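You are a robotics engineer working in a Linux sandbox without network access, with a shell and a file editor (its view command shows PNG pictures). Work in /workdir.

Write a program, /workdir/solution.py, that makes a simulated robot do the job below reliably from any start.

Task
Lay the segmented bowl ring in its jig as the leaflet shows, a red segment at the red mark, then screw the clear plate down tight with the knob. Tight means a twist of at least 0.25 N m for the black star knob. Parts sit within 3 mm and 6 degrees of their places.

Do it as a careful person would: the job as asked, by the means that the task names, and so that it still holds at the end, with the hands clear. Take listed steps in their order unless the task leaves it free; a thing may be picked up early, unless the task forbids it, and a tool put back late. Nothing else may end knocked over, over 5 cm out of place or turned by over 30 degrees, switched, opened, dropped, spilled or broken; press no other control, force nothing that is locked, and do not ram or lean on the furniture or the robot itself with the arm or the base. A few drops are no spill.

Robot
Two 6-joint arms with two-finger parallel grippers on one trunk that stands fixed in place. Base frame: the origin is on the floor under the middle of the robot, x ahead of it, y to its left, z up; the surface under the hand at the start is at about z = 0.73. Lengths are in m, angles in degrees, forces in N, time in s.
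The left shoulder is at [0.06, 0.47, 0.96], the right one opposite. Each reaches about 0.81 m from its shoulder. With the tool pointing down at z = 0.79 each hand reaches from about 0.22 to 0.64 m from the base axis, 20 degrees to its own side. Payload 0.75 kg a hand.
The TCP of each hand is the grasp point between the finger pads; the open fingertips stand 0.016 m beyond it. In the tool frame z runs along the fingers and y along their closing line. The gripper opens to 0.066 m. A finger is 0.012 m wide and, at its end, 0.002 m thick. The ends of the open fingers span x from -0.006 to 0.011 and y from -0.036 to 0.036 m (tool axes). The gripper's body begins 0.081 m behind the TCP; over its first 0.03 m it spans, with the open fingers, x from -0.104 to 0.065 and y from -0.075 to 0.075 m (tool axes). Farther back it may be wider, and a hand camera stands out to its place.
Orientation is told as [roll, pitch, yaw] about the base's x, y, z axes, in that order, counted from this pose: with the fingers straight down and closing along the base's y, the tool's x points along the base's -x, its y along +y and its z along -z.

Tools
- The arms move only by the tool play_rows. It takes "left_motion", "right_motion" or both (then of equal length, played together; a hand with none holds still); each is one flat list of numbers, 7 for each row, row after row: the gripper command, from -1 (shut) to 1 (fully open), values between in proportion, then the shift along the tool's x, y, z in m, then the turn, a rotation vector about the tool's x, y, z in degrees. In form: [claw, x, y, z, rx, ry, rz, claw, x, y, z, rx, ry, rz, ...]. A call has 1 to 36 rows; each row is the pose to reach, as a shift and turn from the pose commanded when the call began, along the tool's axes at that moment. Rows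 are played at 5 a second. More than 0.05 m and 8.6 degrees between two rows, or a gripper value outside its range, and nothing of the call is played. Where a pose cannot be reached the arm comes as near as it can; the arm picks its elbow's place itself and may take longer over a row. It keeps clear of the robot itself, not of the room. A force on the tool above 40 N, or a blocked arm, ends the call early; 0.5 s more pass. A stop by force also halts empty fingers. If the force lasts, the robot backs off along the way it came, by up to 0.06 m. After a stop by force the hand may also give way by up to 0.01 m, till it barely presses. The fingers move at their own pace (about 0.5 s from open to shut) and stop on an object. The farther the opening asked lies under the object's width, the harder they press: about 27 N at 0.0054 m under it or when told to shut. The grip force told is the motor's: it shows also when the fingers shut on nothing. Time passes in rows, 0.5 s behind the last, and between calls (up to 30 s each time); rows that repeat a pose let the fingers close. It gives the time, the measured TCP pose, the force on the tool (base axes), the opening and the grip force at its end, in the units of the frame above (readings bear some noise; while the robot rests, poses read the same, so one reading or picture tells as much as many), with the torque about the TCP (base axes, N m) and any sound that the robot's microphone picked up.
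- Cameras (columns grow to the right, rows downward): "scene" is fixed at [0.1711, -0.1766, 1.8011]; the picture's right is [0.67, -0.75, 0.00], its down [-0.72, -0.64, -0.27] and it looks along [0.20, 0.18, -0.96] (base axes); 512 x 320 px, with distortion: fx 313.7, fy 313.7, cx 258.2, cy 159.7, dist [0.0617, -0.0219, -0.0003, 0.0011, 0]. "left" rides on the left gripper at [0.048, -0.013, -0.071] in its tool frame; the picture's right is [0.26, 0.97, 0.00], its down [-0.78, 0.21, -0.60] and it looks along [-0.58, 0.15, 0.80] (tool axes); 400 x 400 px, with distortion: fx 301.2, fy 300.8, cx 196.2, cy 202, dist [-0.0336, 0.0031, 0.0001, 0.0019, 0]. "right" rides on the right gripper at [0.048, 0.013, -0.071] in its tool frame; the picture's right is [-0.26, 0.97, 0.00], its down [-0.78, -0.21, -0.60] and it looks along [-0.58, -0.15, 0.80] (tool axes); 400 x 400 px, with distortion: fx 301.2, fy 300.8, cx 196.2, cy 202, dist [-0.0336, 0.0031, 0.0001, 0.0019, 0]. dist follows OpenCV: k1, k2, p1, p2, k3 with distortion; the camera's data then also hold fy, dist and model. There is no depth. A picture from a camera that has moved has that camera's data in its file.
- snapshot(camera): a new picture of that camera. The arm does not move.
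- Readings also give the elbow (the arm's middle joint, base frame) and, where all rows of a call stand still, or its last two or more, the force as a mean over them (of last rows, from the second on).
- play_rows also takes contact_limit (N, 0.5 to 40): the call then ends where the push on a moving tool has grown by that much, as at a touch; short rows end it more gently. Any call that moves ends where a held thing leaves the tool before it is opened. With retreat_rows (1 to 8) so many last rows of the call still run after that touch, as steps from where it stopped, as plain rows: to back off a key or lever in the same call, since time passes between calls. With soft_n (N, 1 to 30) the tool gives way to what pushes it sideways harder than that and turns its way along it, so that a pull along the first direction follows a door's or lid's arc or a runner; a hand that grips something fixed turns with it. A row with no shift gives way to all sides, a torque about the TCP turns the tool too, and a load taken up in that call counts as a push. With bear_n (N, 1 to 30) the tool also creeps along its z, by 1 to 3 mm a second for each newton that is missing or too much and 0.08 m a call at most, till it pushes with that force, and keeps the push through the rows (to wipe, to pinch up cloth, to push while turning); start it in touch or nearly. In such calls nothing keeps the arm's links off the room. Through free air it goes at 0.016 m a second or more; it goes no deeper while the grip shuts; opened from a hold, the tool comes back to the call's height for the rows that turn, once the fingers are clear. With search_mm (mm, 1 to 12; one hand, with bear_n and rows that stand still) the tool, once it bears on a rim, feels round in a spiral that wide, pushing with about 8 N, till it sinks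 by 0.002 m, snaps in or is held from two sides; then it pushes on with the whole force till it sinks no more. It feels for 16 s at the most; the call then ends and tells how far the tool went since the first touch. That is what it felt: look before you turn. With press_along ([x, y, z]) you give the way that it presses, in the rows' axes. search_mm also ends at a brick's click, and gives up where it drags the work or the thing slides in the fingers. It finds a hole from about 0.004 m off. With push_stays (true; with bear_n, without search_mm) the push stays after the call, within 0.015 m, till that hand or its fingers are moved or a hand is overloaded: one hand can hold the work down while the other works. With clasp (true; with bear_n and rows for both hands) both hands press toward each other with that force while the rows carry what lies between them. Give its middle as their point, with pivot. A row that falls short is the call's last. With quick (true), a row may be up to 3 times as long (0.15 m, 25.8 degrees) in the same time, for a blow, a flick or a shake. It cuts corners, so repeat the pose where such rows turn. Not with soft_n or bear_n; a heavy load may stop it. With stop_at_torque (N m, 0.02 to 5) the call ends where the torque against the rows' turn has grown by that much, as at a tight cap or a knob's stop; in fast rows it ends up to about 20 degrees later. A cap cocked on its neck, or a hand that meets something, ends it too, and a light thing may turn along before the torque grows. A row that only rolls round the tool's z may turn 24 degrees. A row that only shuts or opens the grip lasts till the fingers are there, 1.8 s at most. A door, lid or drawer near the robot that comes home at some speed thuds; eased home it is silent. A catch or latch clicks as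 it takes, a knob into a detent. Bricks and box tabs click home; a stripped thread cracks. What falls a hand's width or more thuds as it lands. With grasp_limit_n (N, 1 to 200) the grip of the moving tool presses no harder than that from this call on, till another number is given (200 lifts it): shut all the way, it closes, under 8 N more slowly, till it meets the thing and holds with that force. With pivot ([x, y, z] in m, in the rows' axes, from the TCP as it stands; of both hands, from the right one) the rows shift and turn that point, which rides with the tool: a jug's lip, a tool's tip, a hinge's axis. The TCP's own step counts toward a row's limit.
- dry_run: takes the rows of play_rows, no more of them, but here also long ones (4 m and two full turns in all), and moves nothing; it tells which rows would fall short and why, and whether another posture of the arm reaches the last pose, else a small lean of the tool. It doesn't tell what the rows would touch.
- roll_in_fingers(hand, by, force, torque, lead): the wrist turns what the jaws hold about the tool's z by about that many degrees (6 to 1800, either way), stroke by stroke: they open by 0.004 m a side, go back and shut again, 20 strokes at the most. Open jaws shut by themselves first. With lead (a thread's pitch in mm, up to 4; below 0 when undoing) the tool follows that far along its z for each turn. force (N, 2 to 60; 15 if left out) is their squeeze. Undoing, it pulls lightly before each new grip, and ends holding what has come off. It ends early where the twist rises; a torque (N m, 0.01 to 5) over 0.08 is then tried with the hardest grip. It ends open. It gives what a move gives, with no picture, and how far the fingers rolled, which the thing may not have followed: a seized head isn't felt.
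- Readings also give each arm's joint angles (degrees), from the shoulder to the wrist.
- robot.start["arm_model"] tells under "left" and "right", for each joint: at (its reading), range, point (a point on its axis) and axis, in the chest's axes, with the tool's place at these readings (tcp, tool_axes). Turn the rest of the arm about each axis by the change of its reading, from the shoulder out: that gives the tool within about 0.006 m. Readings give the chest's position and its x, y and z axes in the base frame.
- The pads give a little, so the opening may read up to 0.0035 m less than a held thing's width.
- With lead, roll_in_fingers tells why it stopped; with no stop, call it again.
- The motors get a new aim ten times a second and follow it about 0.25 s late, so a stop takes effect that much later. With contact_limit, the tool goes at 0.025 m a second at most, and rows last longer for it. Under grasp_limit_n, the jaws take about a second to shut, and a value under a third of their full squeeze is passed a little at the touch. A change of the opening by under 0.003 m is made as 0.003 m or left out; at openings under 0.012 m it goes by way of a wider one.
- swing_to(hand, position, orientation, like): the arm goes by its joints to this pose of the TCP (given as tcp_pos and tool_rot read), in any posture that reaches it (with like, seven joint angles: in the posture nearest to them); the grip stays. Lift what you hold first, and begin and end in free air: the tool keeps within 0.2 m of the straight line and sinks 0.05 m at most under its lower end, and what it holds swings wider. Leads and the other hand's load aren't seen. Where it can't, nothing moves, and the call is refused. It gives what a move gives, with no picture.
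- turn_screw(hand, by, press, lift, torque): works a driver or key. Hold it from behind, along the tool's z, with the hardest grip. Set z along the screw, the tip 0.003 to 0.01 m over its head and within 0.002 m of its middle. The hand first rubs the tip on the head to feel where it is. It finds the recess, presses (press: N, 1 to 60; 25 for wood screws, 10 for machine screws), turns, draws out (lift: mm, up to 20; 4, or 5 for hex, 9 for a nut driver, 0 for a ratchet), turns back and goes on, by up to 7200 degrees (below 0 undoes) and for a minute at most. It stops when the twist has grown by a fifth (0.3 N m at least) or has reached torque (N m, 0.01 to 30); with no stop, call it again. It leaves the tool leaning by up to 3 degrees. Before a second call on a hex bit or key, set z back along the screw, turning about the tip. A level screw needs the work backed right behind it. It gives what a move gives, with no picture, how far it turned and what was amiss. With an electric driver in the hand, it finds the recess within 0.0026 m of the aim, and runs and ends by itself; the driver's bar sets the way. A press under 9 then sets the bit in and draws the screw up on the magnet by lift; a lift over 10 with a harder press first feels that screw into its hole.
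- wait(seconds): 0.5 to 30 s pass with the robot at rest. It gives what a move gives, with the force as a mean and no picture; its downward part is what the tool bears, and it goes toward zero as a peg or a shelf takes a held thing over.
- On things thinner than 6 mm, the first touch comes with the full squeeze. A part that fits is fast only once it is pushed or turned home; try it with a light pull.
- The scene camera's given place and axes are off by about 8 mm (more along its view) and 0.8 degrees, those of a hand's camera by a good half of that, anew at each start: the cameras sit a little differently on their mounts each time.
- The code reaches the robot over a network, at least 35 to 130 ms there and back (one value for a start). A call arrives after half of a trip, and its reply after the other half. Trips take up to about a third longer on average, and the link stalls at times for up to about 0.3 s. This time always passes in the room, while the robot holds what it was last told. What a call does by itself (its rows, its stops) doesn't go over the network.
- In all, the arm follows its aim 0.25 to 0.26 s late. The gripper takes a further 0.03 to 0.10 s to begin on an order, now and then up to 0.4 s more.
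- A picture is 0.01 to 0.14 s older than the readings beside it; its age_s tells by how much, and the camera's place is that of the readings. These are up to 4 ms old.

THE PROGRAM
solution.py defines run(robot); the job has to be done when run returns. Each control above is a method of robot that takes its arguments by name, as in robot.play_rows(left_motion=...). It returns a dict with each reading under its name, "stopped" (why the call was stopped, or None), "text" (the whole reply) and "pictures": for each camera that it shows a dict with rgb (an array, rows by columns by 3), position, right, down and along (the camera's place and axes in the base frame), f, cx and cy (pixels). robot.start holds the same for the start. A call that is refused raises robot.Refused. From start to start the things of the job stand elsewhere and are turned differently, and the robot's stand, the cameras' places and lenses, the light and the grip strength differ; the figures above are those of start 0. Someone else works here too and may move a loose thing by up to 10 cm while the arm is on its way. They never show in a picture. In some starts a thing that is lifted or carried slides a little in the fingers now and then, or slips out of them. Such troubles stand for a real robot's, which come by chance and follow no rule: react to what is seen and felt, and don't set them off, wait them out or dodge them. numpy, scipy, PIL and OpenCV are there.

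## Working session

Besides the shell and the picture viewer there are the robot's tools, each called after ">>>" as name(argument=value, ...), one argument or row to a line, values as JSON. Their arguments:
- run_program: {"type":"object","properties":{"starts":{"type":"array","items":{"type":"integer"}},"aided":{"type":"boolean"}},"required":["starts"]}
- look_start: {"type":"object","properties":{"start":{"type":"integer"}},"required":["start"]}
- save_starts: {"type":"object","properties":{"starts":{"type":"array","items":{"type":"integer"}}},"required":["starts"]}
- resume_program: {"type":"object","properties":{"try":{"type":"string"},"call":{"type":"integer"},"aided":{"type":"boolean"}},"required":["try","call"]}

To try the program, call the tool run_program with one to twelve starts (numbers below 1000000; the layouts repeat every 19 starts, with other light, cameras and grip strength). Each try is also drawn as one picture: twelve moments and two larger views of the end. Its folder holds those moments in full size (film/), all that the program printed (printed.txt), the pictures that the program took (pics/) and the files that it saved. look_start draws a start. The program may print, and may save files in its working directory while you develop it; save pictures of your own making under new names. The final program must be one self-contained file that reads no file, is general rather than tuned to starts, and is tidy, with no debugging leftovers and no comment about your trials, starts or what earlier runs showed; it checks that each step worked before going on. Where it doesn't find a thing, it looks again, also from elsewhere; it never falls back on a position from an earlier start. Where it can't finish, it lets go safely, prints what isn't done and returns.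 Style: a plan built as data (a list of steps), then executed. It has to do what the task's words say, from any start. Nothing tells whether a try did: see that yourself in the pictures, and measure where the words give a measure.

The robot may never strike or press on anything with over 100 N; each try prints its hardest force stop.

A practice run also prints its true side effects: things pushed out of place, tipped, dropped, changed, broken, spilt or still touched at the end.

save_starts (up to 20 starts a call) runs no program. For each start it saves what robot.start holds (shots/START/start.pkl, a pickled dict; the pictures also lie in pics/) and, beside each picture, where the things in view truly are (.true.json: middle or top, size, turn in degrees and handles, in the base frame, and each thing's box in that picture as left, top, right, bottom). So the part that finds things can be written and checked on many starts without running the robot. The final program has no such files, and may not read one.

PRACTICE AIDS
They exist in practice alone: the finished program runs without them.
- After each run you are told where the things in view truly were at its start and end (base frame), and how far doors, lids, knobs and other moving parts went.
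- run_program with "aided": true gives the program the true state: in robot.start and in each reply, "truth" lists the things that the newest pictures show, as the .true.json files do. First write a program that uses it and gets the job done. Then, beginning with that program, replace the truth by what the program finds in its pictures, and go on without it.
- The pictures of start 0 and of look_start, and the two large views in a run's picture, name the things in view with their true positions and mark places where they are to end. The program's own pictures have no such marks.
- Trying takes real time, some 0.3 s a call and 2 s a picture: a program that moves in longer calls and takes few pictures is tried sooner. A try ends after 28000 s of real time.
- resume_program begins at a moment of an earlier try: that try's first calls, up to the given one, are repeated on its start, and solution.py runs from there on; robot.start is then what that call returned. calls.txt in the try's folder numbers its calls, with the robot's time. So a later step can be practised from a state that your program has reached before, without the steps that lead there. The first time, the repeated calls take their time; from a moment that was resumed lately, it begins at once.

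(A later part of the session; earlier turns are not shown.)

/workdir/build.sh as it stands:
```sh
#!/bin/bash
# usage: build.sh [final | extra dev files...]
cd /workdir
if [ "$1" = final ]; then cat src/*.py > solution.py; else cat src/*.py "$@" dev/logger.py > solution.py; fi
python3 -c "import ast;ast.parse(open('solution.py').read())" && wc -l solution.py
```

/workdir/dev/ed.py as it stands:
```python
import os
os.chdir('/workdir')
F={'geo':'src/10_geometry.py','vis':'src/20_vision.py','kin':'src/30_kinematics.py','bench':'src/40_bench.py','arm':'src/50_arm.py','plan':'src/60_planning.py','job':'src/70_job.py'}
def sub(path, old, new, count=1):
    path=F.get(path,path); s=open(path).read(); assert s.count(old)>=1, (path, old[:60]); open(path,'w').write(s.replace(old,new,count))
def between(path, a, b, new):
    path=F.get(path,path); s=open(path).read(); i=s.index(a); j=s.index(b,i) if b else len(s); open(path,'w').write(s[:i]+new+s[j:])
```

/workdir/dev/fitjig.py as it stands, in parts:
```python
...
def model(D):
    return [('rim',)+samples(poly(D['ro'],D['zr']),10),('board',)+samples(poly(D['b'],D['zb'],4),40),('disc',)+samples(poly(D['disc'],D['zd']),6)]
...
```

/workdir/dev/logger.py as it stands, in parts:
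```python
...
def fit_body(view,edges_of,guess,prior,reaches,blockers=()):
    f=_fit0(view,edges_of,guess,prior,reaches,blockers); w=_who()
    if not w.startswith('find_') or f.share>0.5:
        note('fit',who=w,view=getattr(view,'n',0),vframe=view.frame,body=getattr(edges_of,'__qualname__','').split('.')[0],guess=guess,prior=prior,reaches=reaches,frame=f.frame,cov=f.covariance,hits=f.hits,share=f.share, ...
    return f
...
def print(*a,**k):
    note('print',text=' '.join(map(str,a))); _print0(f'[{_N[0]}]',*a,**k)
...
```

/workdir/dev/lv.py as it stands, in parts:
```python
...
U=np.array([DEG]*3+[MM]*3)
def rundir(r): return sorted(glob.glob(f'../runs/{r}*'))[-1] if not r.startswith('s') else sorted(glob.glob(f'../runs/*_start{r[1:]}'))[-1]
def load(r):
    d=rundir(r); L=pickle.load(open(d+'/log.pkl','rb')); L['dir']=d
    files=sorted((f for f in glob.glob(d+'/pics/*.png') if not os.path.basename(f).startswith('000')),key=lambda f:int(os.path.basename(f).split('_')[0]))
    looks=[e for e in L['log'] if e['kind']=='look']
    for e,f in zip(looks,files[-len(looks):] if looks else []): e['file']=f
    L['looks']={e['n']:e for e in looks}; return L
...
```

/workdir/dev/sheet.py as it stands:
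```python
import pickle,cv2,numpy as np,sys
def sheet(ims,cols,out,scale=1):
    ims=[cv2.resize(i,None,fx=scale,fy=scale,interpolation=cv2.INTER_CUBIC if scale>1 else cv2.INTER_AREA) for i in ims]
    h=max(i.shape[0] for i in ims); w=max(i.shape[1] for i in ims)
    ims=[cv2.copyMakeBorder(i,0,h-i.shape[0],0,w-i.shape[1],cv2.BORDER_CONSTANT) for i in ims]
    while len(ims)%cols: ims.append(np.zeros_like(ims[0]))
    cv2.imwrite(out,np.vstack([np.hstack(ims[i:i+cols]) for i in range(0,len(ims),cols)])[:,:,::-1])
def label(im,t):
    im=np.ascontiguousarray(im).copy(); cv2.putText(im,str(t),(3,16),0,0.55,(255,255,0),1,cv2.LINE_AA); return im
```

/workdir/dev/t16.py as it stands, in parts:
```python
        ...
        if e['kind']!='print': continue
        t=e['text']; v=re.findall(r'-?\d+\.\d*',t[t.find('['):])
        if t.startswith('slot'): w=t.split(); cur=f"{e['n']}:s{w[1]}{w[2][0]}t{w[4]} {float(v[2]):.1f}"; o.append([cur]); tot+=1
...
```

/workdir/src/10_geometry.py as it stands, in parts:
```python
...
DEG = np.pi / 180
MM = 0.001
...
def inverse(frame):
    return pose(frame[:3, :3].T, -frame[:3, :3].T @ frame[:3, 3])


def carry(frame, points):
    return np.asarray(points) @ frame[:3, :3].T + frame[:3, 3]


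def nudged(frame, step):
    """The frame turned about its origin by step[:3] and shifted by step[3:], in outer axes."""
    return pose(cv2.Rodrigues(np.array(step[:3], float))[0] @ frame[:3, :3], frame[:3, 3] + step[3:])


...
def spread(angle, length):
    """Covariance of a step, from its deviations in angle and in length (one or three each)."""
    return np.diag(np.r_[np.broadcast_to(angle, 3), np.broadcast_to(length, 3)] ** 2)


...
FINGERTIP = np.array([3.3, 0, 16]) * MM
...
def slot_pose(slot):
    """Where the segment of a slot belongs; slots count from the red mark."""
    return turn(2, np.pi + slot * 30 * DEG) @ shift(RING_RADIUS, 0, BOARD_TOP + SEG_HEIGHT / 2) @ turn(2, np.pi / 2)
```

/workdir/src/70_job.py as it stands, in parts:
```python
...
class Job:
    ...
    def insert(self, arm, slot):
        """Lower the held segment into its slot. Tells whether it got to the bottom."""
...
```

View /workdir/dev/a.png

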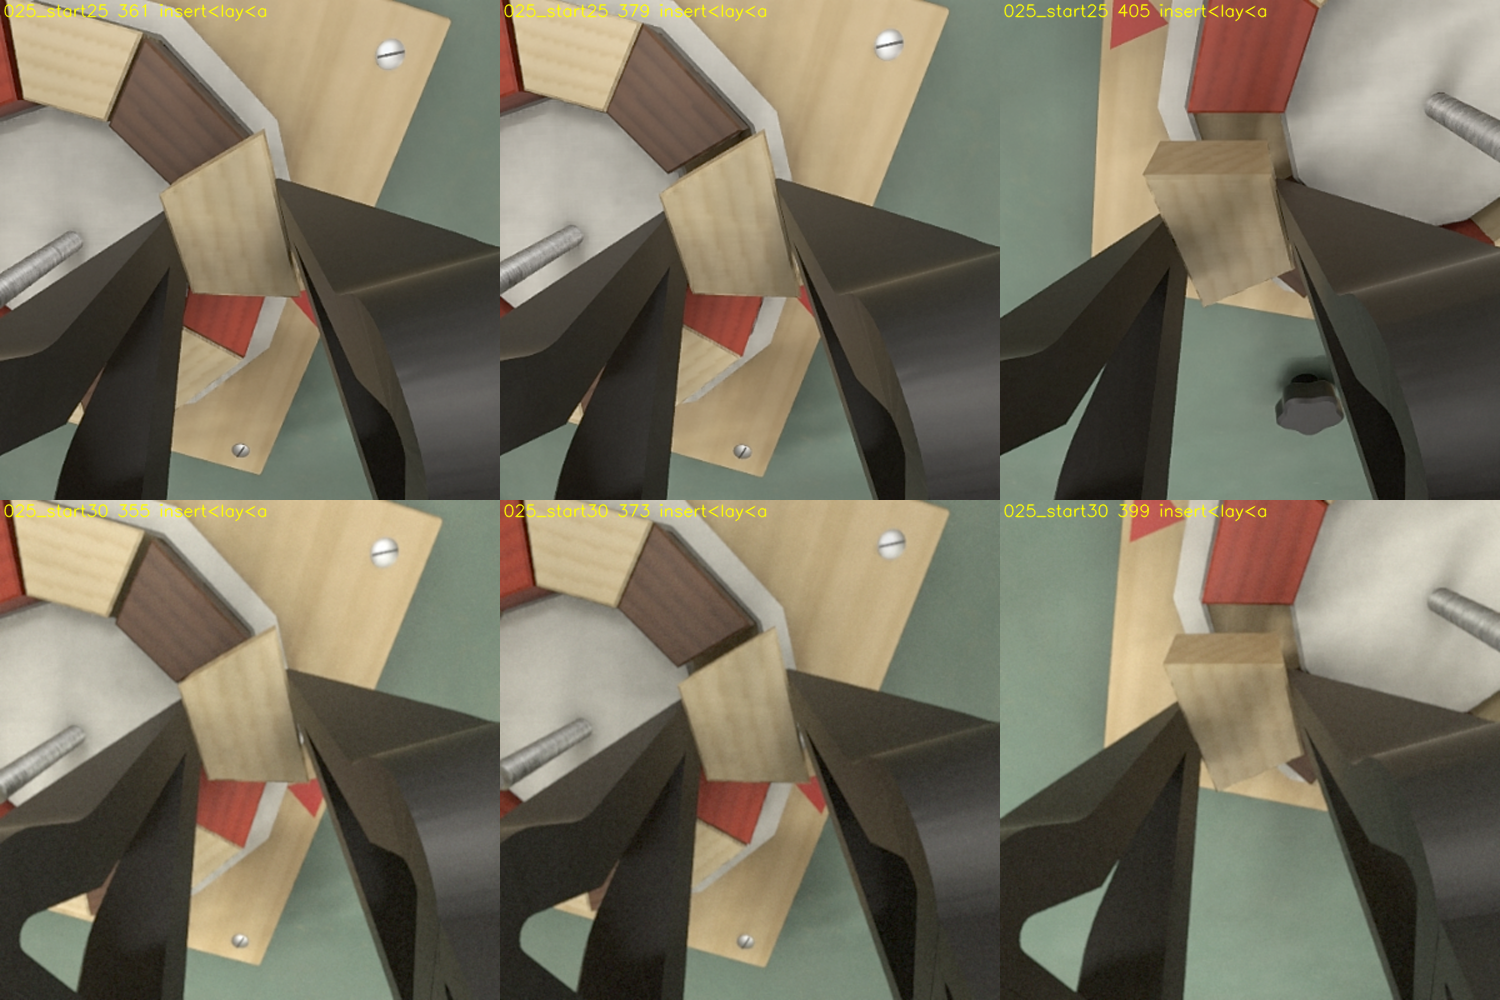

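```bash
cd /workdir && cat > dev/t19.py <<'E'
from lv import *
import re
rows=[]
for d in sorted(sum((glob.glob(f'../runs/{r}*') for r in sys.argv[1:]),[])):
    L=load(os.path.basename(d)); last=None; fol=[]
    for e in L['log']:
        if e['kind']=='look': lk=e
        if e['kind']=='fit' and e['who'].startswith('check_hold<insert'):
            if last is None or last[0]!=e['n'] or e['share']>last[1]['share']+.15: last=(e['n'],e,lk)
        if e['kind']=='follow': fol.append(e)
        if e['kind']=='print' and e['text'].startswith('slot'):
            w=e['text'].split(); slot=int(w[1]); v=[float(x) for x in re.findall(r'-?\d+\.\d*',e['text'][e['text'].find('['):])]
            f=last[1]['frame']; t=inverse(f)  # tool in segment
            lean=np.degrees(np.arctan2(-f[0,2],-f[2,2]))
            tip=carry(t,FINGERTIP)/MM; ay=t[:3,1]*np.sign(t[1,1])
            S=slot_pose(slot); seg=inverse(S)@fol[-1]['tool']@f
            ftip=carry(inverse(S)@fol[-1]['tool'],FINGERTIP)/MM
            rows.append((d[-2:],e['n'],slot,w[2][0],int(w[4]),round(lean),int(np.sign(t[1,1])),last[1]['hits'],tip,np.degrees([ay[0],ay[2]]),seg[:3,3]/MM,ftip[1],v[2]))
for r in rows:
    if '-a' in sys.argv or r[-1]>2.7 or abs(r[8][1])>0.9: print(*r[:8],'tip',r[8],'yaw,roll',r[9],'seg',r[10],'fy %.1f'%r[11],'z',r[12])
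A=np.array([[r[5],r[8][1],r[8][1]*r[6]*(1 if r[3]=='r' else -1),*r[9],r[10][0],r[10][1],r[-1]] for r in rows if r[4]==0])
for lo,hi in((-40,-10),(-10,5),(5,20),(20,50)):
    m=(A[:,0]>=lo)&(A[:,0]<hi); print(lo,hi,m.sum(),A[m].mean(0),A[m].std(0),(A[m,-1]>2.7).mean().round(2))
E
python3 dev/t19.py 025 024
```

```text
19 108 8 l 0 -20 1 51 tip [-5.2  0.2  2.8] yaw,roll [ 0.1 -0. ] seg [0.3 1.7 2.6] fy 1.9 z 2.99
19 204 7 l 0 -30 1 41 tip [-8.6  0.4  1.3] yaw,roll [-0.1  0.1] seg [-1.3  0.9  5.1] fy 1.4 z 5.48
19 213 7 l 0 -30 1 41 tip [-8.6  0.5  1.1] yaw,roll [-0.1  0.1] seg [-1.9  0.5  5.1] fy 1.1 z 5.55
19 222 7 l 0 -30 1 40 tip [-8.6  0.6  1.1] yaw,roll [-0.1  0.1] seg [-0.9  2.1  3.3] fy 2.7 z 3.8
19 266 9 l 0 -15 1 37 tip [-4.3 -0.1 -2. ] yaw,roll [-0.1  0. ] seg [0.3 2.  2.8] fy 1.9 z 2.84
20 109 8 l 0 -11 1 89 tip [-3.8  0.2  1.3] yaw,roll [0.  0.1] seg [-2.1  0.5  2.5] fy 0.6 z 2.91
20 225 9 l 0 0 1 82 tip [-1.8  0.3 -1.5] yaw,roll [0.1 0.1] seg [-0.4  0.3  3.2] fy 0.6 z 3.42
20 234 9 l 0 -1 1 82 tip [-1.9  0.2 -1.5] yaw,roll [0.1 0.1] seg [-0.2  2.4  4.4] fy 2.6 z 4.5
20 243 9 l 0 -2 1 80 tip [-2.   0.2 -1.5] yaw,roll [0.1 0.1] seg [0.2 3.2 4.5] fy 3.4 z 4.62
20 268 9 l 0 0 1 75 tip [-3.8  0.3  0.3] yaw,roll [0.2 0.1] seg [-0.2  0.8  4.1] fy 1.2 z 4.3
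20 277 9 l 0 -1 1 77 tip [-4.1  0.3  0.4] yaw,roll [0.2 0.2] seg [0.5 1.1 3.9] fy 1.4 z 4.13
20 286 9 l 0 -2 1 79 tip [-4.2  0.2  0.4] yaw,roll [0.1 0.1] seg [-7.9  5.6 19.4] fy 5.9 z 19.58
20 311 9 l 0 -1 1 78 tip [-3.2  0.3 -1.6] yaw,roll [-0.  0.] seg [0.4 0.3 3.3] fy 0.6 z 3.32
20 320 9 l 0 -1 1 80 tip [-3.3  0.2 -1.5] yaw,roll [-0.   0.1] seg [-0.4  0.4  3.2] fy 0.6 z 3.42
20 329 9 l 0 -2 1 79 tip [-3.4  0.2 -1.6] yaw,roll [-0.1  0.1] seg [0.6 0.2 3.2] fy 0.4 z 3.18
20 354 9 l 0 -1 1 78 tip [-2.4  0.3  0.3] yaw,roll [-0.  0.] seg [-0.2  0.9  4.2] fy 1.2 z 4.2
20 363 9 l 0 -1 1 80 tip [-2.6  0.3  0.5] yaw,roll [-0.  0.] seg [-0.  -0.1  2.6] fy 0.2 z 2.71
20 402 11 l 0 0 1 83 tip [1.1 0.3 0.4] yaw,roll [ 0.  -0.1] seg [-0.7 -0.2  4. ] fy 0.1 z 4.13
20 411 11 l 0 0 1 77 tip [1.1 0.3 0.2] yaw,roll [ 0.  -0.2] seg [-1.3 -0.9  3.2] fy -0.6 z 3.25
20 420 11 l 0 0 1 83 tip [1.  0.3 0.1] yaw,roll [ 0.  -0.2] seg [-0.8  0.3  4.4] fy 0.6 z 4.46
20 445 11 l 0 0 1 82 tip [ 0.5  0.3 -0.7] yaw,roll [0.1 0. ] seg [0.6 3.4 4.8] fy 3.7 z 4.89
20 454 11 l 0 0 1 82 tip [ 0.4  0.3 -0.7] yaw,roll [ 0.1 -0. ] seg [-0.1  0.8  4.7] fy 1.1 z 4.75
20 463 11 l 0 -1 1 82 tip [ 0.5  0.3 -0.8] yaw,roll [ 0. -0.] seg [0.2 0.1 4.5] fy 0.4 z 4.43
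20 488 11 l 0 0 1 81 tip [ 0.9  0.3 -1.6] yaw,roll [0.1 0. ] seg [-0.6  0.6  4.8] fy 0.9 z 4.84
20 497 11 l 0 -1 1 84 tip [ 0.9  0.3 -1.6] yaw,roll [0.1 0. ] seg [-0.7  0.1  4.2] fy 0.4 z 4.13
20 506 11 l 0 -1 1 83 tip [ 0.9  0.3 -1.8] yaw,roll [0.1 0. ] seg [0.9 0.7 4.6] fy 1.0 z 4.61
20 531 11 l 0 0 1 83 tip [ 2.3  0.3 -1.3] yaw,roll [ 0.1 -0. ] seg [ 0.1 -0.   3.9] fy 0.3 z 3.95
20 540 11 l 0 0 1 84 tip [ 2.3  0.3 -1.3] yaw,roll [ 0.1 -0. ] seg [1.2 3.1 4.8] fy 3.4 z 4.77
20 549 11 l 0 -1 1 83 tip [ 2.2  0.3 -1.3] yaw,roll [ 0.1 -0. ] seg [-0.1  2.5  4.7] fy 2.9 z 4.61
20 574 11 l 0 0 1 83 tip [ 1.9  0.3 -1.4] yaw,roll [ 0.1 -0.1] seg [2.4 0.2 4.4] fy 0.6 z 4.21
20 583 11 l 0 0 1 84 tip [ 1.8  0.3 -1.4] yaw,roll [ 0.1 -0.1] seg [1.1 3.3 4.9] fy 3.7 z 4.68
20 592 11 l 0 0 1 83 tip [ 1.8  0.3 -1.4] yaw,roll [ 0.  -0.1] seg [-0.8 -0.3  4. ] fy 0.0 z 4.15
20 617 11 l 0 0 1 83 tip [ 1.1  0.4 -0.8] yaw,roll [ 0.2 -0. ] seg [-1.1 -1.3  3.1] fy -0.9 z 3.06
20 626 11 l 0 0 1 81 tip [ 1.1  0.4 -0.8] yaw,roll [ 0.2 -0. ] seg [1.1 0.4 4.3] fy 0.8 z 4.17
20 646 1 r 0 10 -1 81 tip [-1.6  0.3 -1.2] yaw,roll [-0.2 -0.2] seg [-0.   5.7 11.2] fy 6.0 z 11.11
22 114 8 l 0 -20 1 50 tip [-3.9  0.4  0.1] yaw,roll [ 0.1 -0.1] seg [ 1.1 -1.3  3.3] fy -1.0 z 3.23
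22 190 7 l 0 -30 1 41 tip [-7.1  0.5  1.6] yaw,roll [ 0.2 -0. ] seg [-0.1  0.3  3.8] fy 0.8 z 3.46
22 199 7 l 0 -30 1 43 tip [-7.1  0.6  1.4] yaw,roll [ 0.3 -0. ] seg [-0.7  0.1  3.9] fy 0.7 z 3.85
22 208 7 l 0 -30 1 42 tip [-7.3  0.7  0.8] yaw,roll [ 0.3 -0. ] seg [-1.7 -1.7  5.6] fy -0.9 z 5.21
22 233 7 l 0 -30 1 41 tip [-10.4  -0.1   3.1] yaw,roll [-0.1  0.1] seg [-1.7 -1.9  5. ] fy -2.0 z 4.76
22 242 7 l 0 -30 1 40 tip [-10.5  -0.4   2.8] yaw,roll [-0.3  0.2] seg [-2.  -2.6  5.4] fy -3.0 z 5.3
22 251 7 l 0 -30 1 58 tip [-10.5  -0.4   2.6] yaw,roll [-0.2  0.3] seg [-1.6 -1.   5.3] fy -1.4 z 5.98
22 276 7 l 0 -30 1 41 tip [-8.5  0.3  1.4] yaw,roll [0.2 0.1] seg [-0.7 -1.3  4.9] fy -1.0 z 4.73
22 340 9 l 0 -18 1 40 tip [-5.7  0.4  0.7] yaw,roll [-0.  -0.1] seg [-0.3 -0.7  4.4] fy -0.2 z 4.74
23 110 8 l 0 -20 1 46 tip [-2.6  0.1  0.2] yaw,roll [0. 0.] seg [-0.9  0.4  3.7] fy 0.5 z 3.35
24 114 8 l 0 -11 1 84 tip [-3.7  0.  -1.1] yaw,roll [0.1 0. ] seg [-0.4  1.5  2.8] fy 1.5 z 2.85
24 134 6 r 0 -5 -1 75 tip [ 2.   0.1 -0.4] yaw,roll [-0.2 -0.1] seg [ 1.3 -0.3  3.4] fy -0.2 z 3.39
24 172 10 l 0 -1 1 82 tip [ 1.2 -0.1 -0.5] yaw,roll [0.1 0. ] seg [0.6 0.4 4. ] fy 0.4 z 3.87
24 193 7 l 0 -16 1 40 tip [-0.7  0.1 -2.8] yaw,roll [-0.  0.] seg [-1.2  1.2  2.8] fy 1.3 z 3.04
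24 268 3 r 0 -1 1 81 tip [-0.7 -0.1 -3.2] yaw,roll [-0.1  0.1] seg [1.5 0.7 3.6] fy 0.6 z 3.53
25 129 8 l 0 -40 1 44 tip [-8.3  0.3  1.9] yaw,roll [0. 0.] seg [-1.3 -0.2  3.4] fy 0.0 z 3.12
25 137 8 l 0 -40 1 45 tip [-8.3  0.3  1.8] yaw,roll [0.1 0. ] seg [-1.5 -0.1  3. ] fy 0.2 z 2.72
25 269 9 r 0 -15 1 77 tip [-3.3 -0.4  1.5] yaw,roll [-0.4  0. ] seg [-1.1 -0.7  3.7] fy -1.1 z 3.6
27 132 8 l 0 -5 1 89 tip [-1.5 -0.1 -1.5] yaw,roll [-0. -0.] seg [-2.   0.7  2.8] fy 0.6 z 3.15
27 152 6 l 0 -20 1 47 tip [-7.7 -0.   3.9] yaw,roll [0.1 0.1] seg [-0.9 -1.3  4. ] fy -1.3 z 4.44
27 160 6 l 0 -20 1 45 tip [-7.8 -0.1  4. ] yaw,roll [0.1 0.1] seg [-0.5 -0.8  3.7] fy -0.9 z 4.05
27 220 7 l 0 -5 1 67 tip [-1.4 -0.   0.4] yaw,roll [ 0.1 -0.1] seg [-1.1  0.3  3.6] fy 0.2 z 4.09
27 229 7 l 0 -5 1 76 tip [-1.2  0.5 -0.2] yaw,roll [ 0.3 -0.1] seg [-1.9 -0.5  4.7] fy -0.0 z 5.14
27 250 5 r 0 24 1 73 tip [ 3.5 -0.1  2. ] yaw,roll [0.2 0.3] seg [ 5.6 -7.5 19.9] fy -7.6 z 19.86
28 233 9 r 0 0 1 80 tip [-0.2 -0.1 -2.9] yaw,roll [-0.2  0.1] seg [-0.1 -0.5  3.7] fy -0.6 z 3.68
28 288 11 r 0 0 1 78 tip [-1.4 -0.1 -5.8] yaw,roll [-0.1  0.1] seg [-1.6  0.4  3.4] fy 0.3 z 3.43
28 324 1 r 0 -9 -1 42 tip [ 0.4  1.  -1.2] yaw,roll [0.8 0.6] seg [-0.3  0.5  6.6] fy 1.5 z 6.76
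28 333 1 r 0 -8 -1 43 tip [ 1.1  0.8 -1.1] yaw,roll [0.9 0.7] seg [-0.9  3.4  6.6] fy 4.2 z 6.76
28 342 1 r 0 -8 -1 45 tip [ 1.1  0.7 -1. ] yaw,roll [0.9 0.7] seg [-0.3  0.7  5.8] fy 1.4 z 5.68
19 240 9 l 0 -18 1 40 tip [-1.6  0.9 -1.5] yaw,roll [-1.   0.5] seg [ 0.3 -0.1  2.2] fy 0.8 z 2.06
20 223 9 l 0 0 1 78 tip [0.3 0.1 0.7] yaw,roll [ 0.  -0.2] seg [0.3 0.9 2.9] fy 1.0 z 2.79
20 283 1 r 0 10 -1 79 tip [-2.3  0.2 -4.3] yaw,roll [-0.2 -0.2] seg [0.3 1.9 5.1] fy 2.1 z 5.13
22 189 7 l 0 -30 1 46 tip [-6.1  0.3 -1. ] yaw,roll [-0.   0.1] seg [-0.7 -1.5  4.4] fy -1.2 z 4.09
25 205 7 r 14 -5 -1 83 tip [ 0.9  0.3 -1.7] yaw,roll [-0.1 -0. ] seg [-0.8  1.6  6.4] fy 1.5 z 3.55
25 227 5 r 0 -25 -1 43 tip [ 5.7  0.4 -0.3] yaw,roll [-0. -0.] seg [ 0.7 -0.2  2.9] fy 0.2 z 2.75
25 282 3 r 0 -15 -1 47 tip [3.1 0.4 0.6] yaw,roll [-0.2 -0. ] seg [1.3 2.8 5.5] fy 3.2 z 5.51
25 365 1 r 0 -17 -1 44 tip [ 2.6  1.  -3.1] yaw,roll [0.7 0.1] seg [-0.5  1.4  7.5] fy 2.5 z 7.06
25 374 1 r 0 -17 -1 42 tip [ 2.6  1.1 -3.2] yaw,roll [0.7 0.1] seg [0.1 1.7 7.8] fy 2.8 z 7.68
25 383 1 r 0 -17 -1 41 tip [ 2.7  1.1 -3.2] yaw,roll [0.8 0.1] seg [0.1 0.6 6.8] fy 1.7 z 6.59
30 201 7 l 0 -40 1 41 tip [-7.9  0.4  1. ] yaw,roll [ 0.  -0.1] seg [-1.1  0.9  4.5] fy 1.3 z 4.69
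30 247 9 l 0 -20 1 44 tip [-4.2  0.5  1. ] yaw,roll [ 0.1 -0.1] seg [-0.2  1.2  4.2] fy 1.7 z 4.02
30 283 3 r 0 -15 -1 46 tip [ 3.   0.2 -1.4] yaw,roll [ 0. -0.] seg [0.4 0.7 3.2] fy 0.9 z 3.15
30 359 1 r 0 -17 -1 44 tip [ 3.1  1.  -2.2] yaw,roll [0.3 0.3] seg [0.3 0.6 6.3] fy 1.6 z 6.41
30 368 1 r 0 -17 -1 42 tip [ 3.4  1.  -2.1] yaw,roll [0.4 0.3] seg [-0.2  2.5  7.4] fy 3.5 z 7.57
30 377 1 r 0 -17 -1 42 tip [ 3.4  0.9 -2.1] yaw,roll [0.4 0.3] seg [-0.6  0.6  6.1] fy 1.5 z 6.25
32 164 2 r 0 -10 -1 79 tip [2.9 0.3 0. ] yaw,roll [-0.4 -0.1] seg [-0.5  1.2  3.4] fy 1.5 z 2.87
32 301 11 l 0 -11 -1 38 tip [ 0.4 -1.2 -3.6] yaw,roll [-0.3  0.1] seg [0.4 2.  2.2] fy 0.8 z 2.21
33 249 3 r 0 -10 -1 47 tip [1.1 0.2 1. ] yaw,roll [-0.  0.] seg [0.8 1.3 3.7] fy 1.5 z 3.6
34 103 8 r 0 -13 1 85 tip [-2.2 -0.1  2.6] yaw,roll [-0.3 -0.1] seg [-0.5 -1.   4.1] fy -1.1 z 4.07
34 123 6 r 0 -15 -1 37 tip [3.3 0.1 0.5] yaw,roll [-0.1  0. ] seg [ 0.7 -1.1  4.4] fy -1.0 z 4.31
34 330 1 r 0 -15 -1 47 tip [ 2.3  0.2 -2.4] yaw,roll [0. 0.] seg [-0.4  0.7  3.7] fy 0.8 z 3.63
-40 -10 94 [-21.    0.2  -0.3   0.    0.   -0.3   0.2   1.8] [7.  0.4 0.3 0.2 0.1 0.8 0.9 2.4] 0.4
-10 5 156 [-2.9  0.1 -0.2 -0.   0.1 -0.   0.3  1.1] [3.8 0.2 0.2 0.2 0.1 1.  0.9 2.5] 0.27
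5 20 6 [ 7.8  0.1 -0.1 -0.1 -0.  -0.1  1.4  2.5] [2.5 0.1 0.2 0.1 0.1 0.8 2.  4.3] 0.33
20 50 1 [24.  -0.1 -0.1  0.2  0.3  5.6 -7.5 19.9] [0. 0. 0. 0. 0. 0. 0. 0.] 1.0
```

```bash
cd /workdir && python3 - <<'E'
import sys; sys.path.insert(0,'dev')
from ed import *
between('job','        prior = spread((0.6 * DEG, 1.2','            best = fit if','''        pinched = spread((0.5 * DEG, 0, 0.5 * DEG), (0, 0.3 * MM, 0))
        sliding = spread((0, 1.2 * DEG, 0), (1.2 * MM, 0, MM)) + np.outer(down, down) * (2 * MM) ** 2
        best = None
        for slid, looseness in [(0, 1), (3 * MM, 2), (6 * MM, 4), (0, 16)]:
            fit = fit_body(in_tool, arm.thing.model.edges_of, nudged(arm.in_hand, down * slid),
                           pinched + sliding * looseness, (11, 8, 6, 6), fingers)
''')
E
cat > dev/t20.py <<'E'
from lv import *
import re
A=[]
for d in sorted(sum((glob.glob(f'../runs/{r}*') for r in sys.argv[1:]),[])):
    L=load(os.path.basename(d))
    for e in L['log']:
        if e['kind']=='print' and 'seated' in e['text']:
            v=[float(x) for x in re.findall(r'-?\d+\.?\d*',e['text'])]; A.append(v)
            if v[1]<0.7 or max(np.abs(v[5:]))>2.2 or max(np.abs(v[2:5]))>2.5: print(d[-11:],e['n'],v)
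A=np.array(A); print(len(A),A.mean(0),A.std(0),np.percentile(A[:,0],[0,5,50]))
# in-hand stats for plate/knob
for d in sorted(glob.glob('../runs/025*')):
    L=load(os.path.basename(d))
    print(d[-2:],[ (e['body'][0],round(e['share'],2),*(carry(inverse(e['frame']),FINGERTIP)[:0]),round(float(e['frame'][1,3]/MM),1)) for e in L['log'] if e['kind']=='fit' and e['who'].startswith('check_hold<onto')])
E
python3 dev/t20.py 025
```

```text
025_start32 210 [34.0, 0.65, 0.2, 0.12, -0.06, 0.79, 0.0, 0.92]
120 [48.1  1.  -0.1 -0.  -0.  -0.1  0.1  0.1] [22.3  0.1  0.3  0.5  0.3  0.4  0.4  0.6] [24.  25.9 43. ]
19 [('p', np.float64(0.78), 0.1), ('p', np.float64(0.78), 0.1), ('p', np.float64(0.87), 0.1), ('k', np.float64(0.87), -0.8), ('k', np.float64(0.87), -0.9), ('k', np.float64(0.81), -0.9)]
20 [('p', np.float64(0.78), -0.0), ('p', np.float64(0.76), -0.1), ('p', np.float64(0.8), -0.0), ('k', np.float64(0.88), -0.8), ('k', np.float64(0.86), -0.8), ('k', np.float64(0.82), -0.7)]
22 [('p', np.float64(0.78), 0.1), ('p', np.float64(0.78), 0.1), ('p', np.float64(0.78), 0.1), ('k', np.float64(0.85), 0.7), ('k', np.float64(0.86), 0.7), ('k', np.float64(0.87), 0.7)]
25 [('p', np.float64(0.79), 0.2), ('p', np.float64(0.76), 0.2), ('p', np.float64(0.82), 0.2), ('k', np.float64(0.93), 0.7), ('k', np.float64(0.96), 0.7), ('k', np.float64(0.91), 0.7)]
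28 [('p', np.float64(0.76), -0.0), ('p', np.float64(0.76), 0.0), ('p', np.float64(0.76), 0.0), ('k', np.float64(0.96), 0.6), ('k', np.float64(0.95), 0.7), ('k', np.float64(0.9), 0.8)]
30 []
31 [('p', np.float64(0.83), 0.1), ('p', np.float64(0.84), 0.1), ('p', np.float64(0.84), 0.2), ('k', np.float64(0.77), -0.7), ('k', np.float64(0.83), -0.8), ('k', np.float64(0.81), -0.7)]
32 [('p', np.float64(0.78), 0.1), ('p', np.float64(0.78), 0.1), ('p', np.float64(0.78), 0.1), ('k', np.float64(0.86), -0.9), ('k', np.float64(0.86), -0.9), ('k', np.float64(0.85), -0.9)]
33 [('p', np.float64(0.78), -0.0), ('p', np.float64(0.78), -0.0), ('p', np.float64(0.78), -0.0), ('k', np.float64(0.94), 0.5), ('k', np.float64(0.91), 0.5), ('k', np.float64(0.9), 0.5)]
34 [('p', np.float64(0.83), 0.1), ('p', np.float64(0.83), 0.2), ('p', np.float64(0.82), 0.2), ('k', np.float64(0.85), -0.8), ('k', np.float64(0.85), -0.8), ('k', np.float64(0.82), -0.8)]
```

```bash
cd /workdir && ./build.sh
```

```text
1649 solution.py
```

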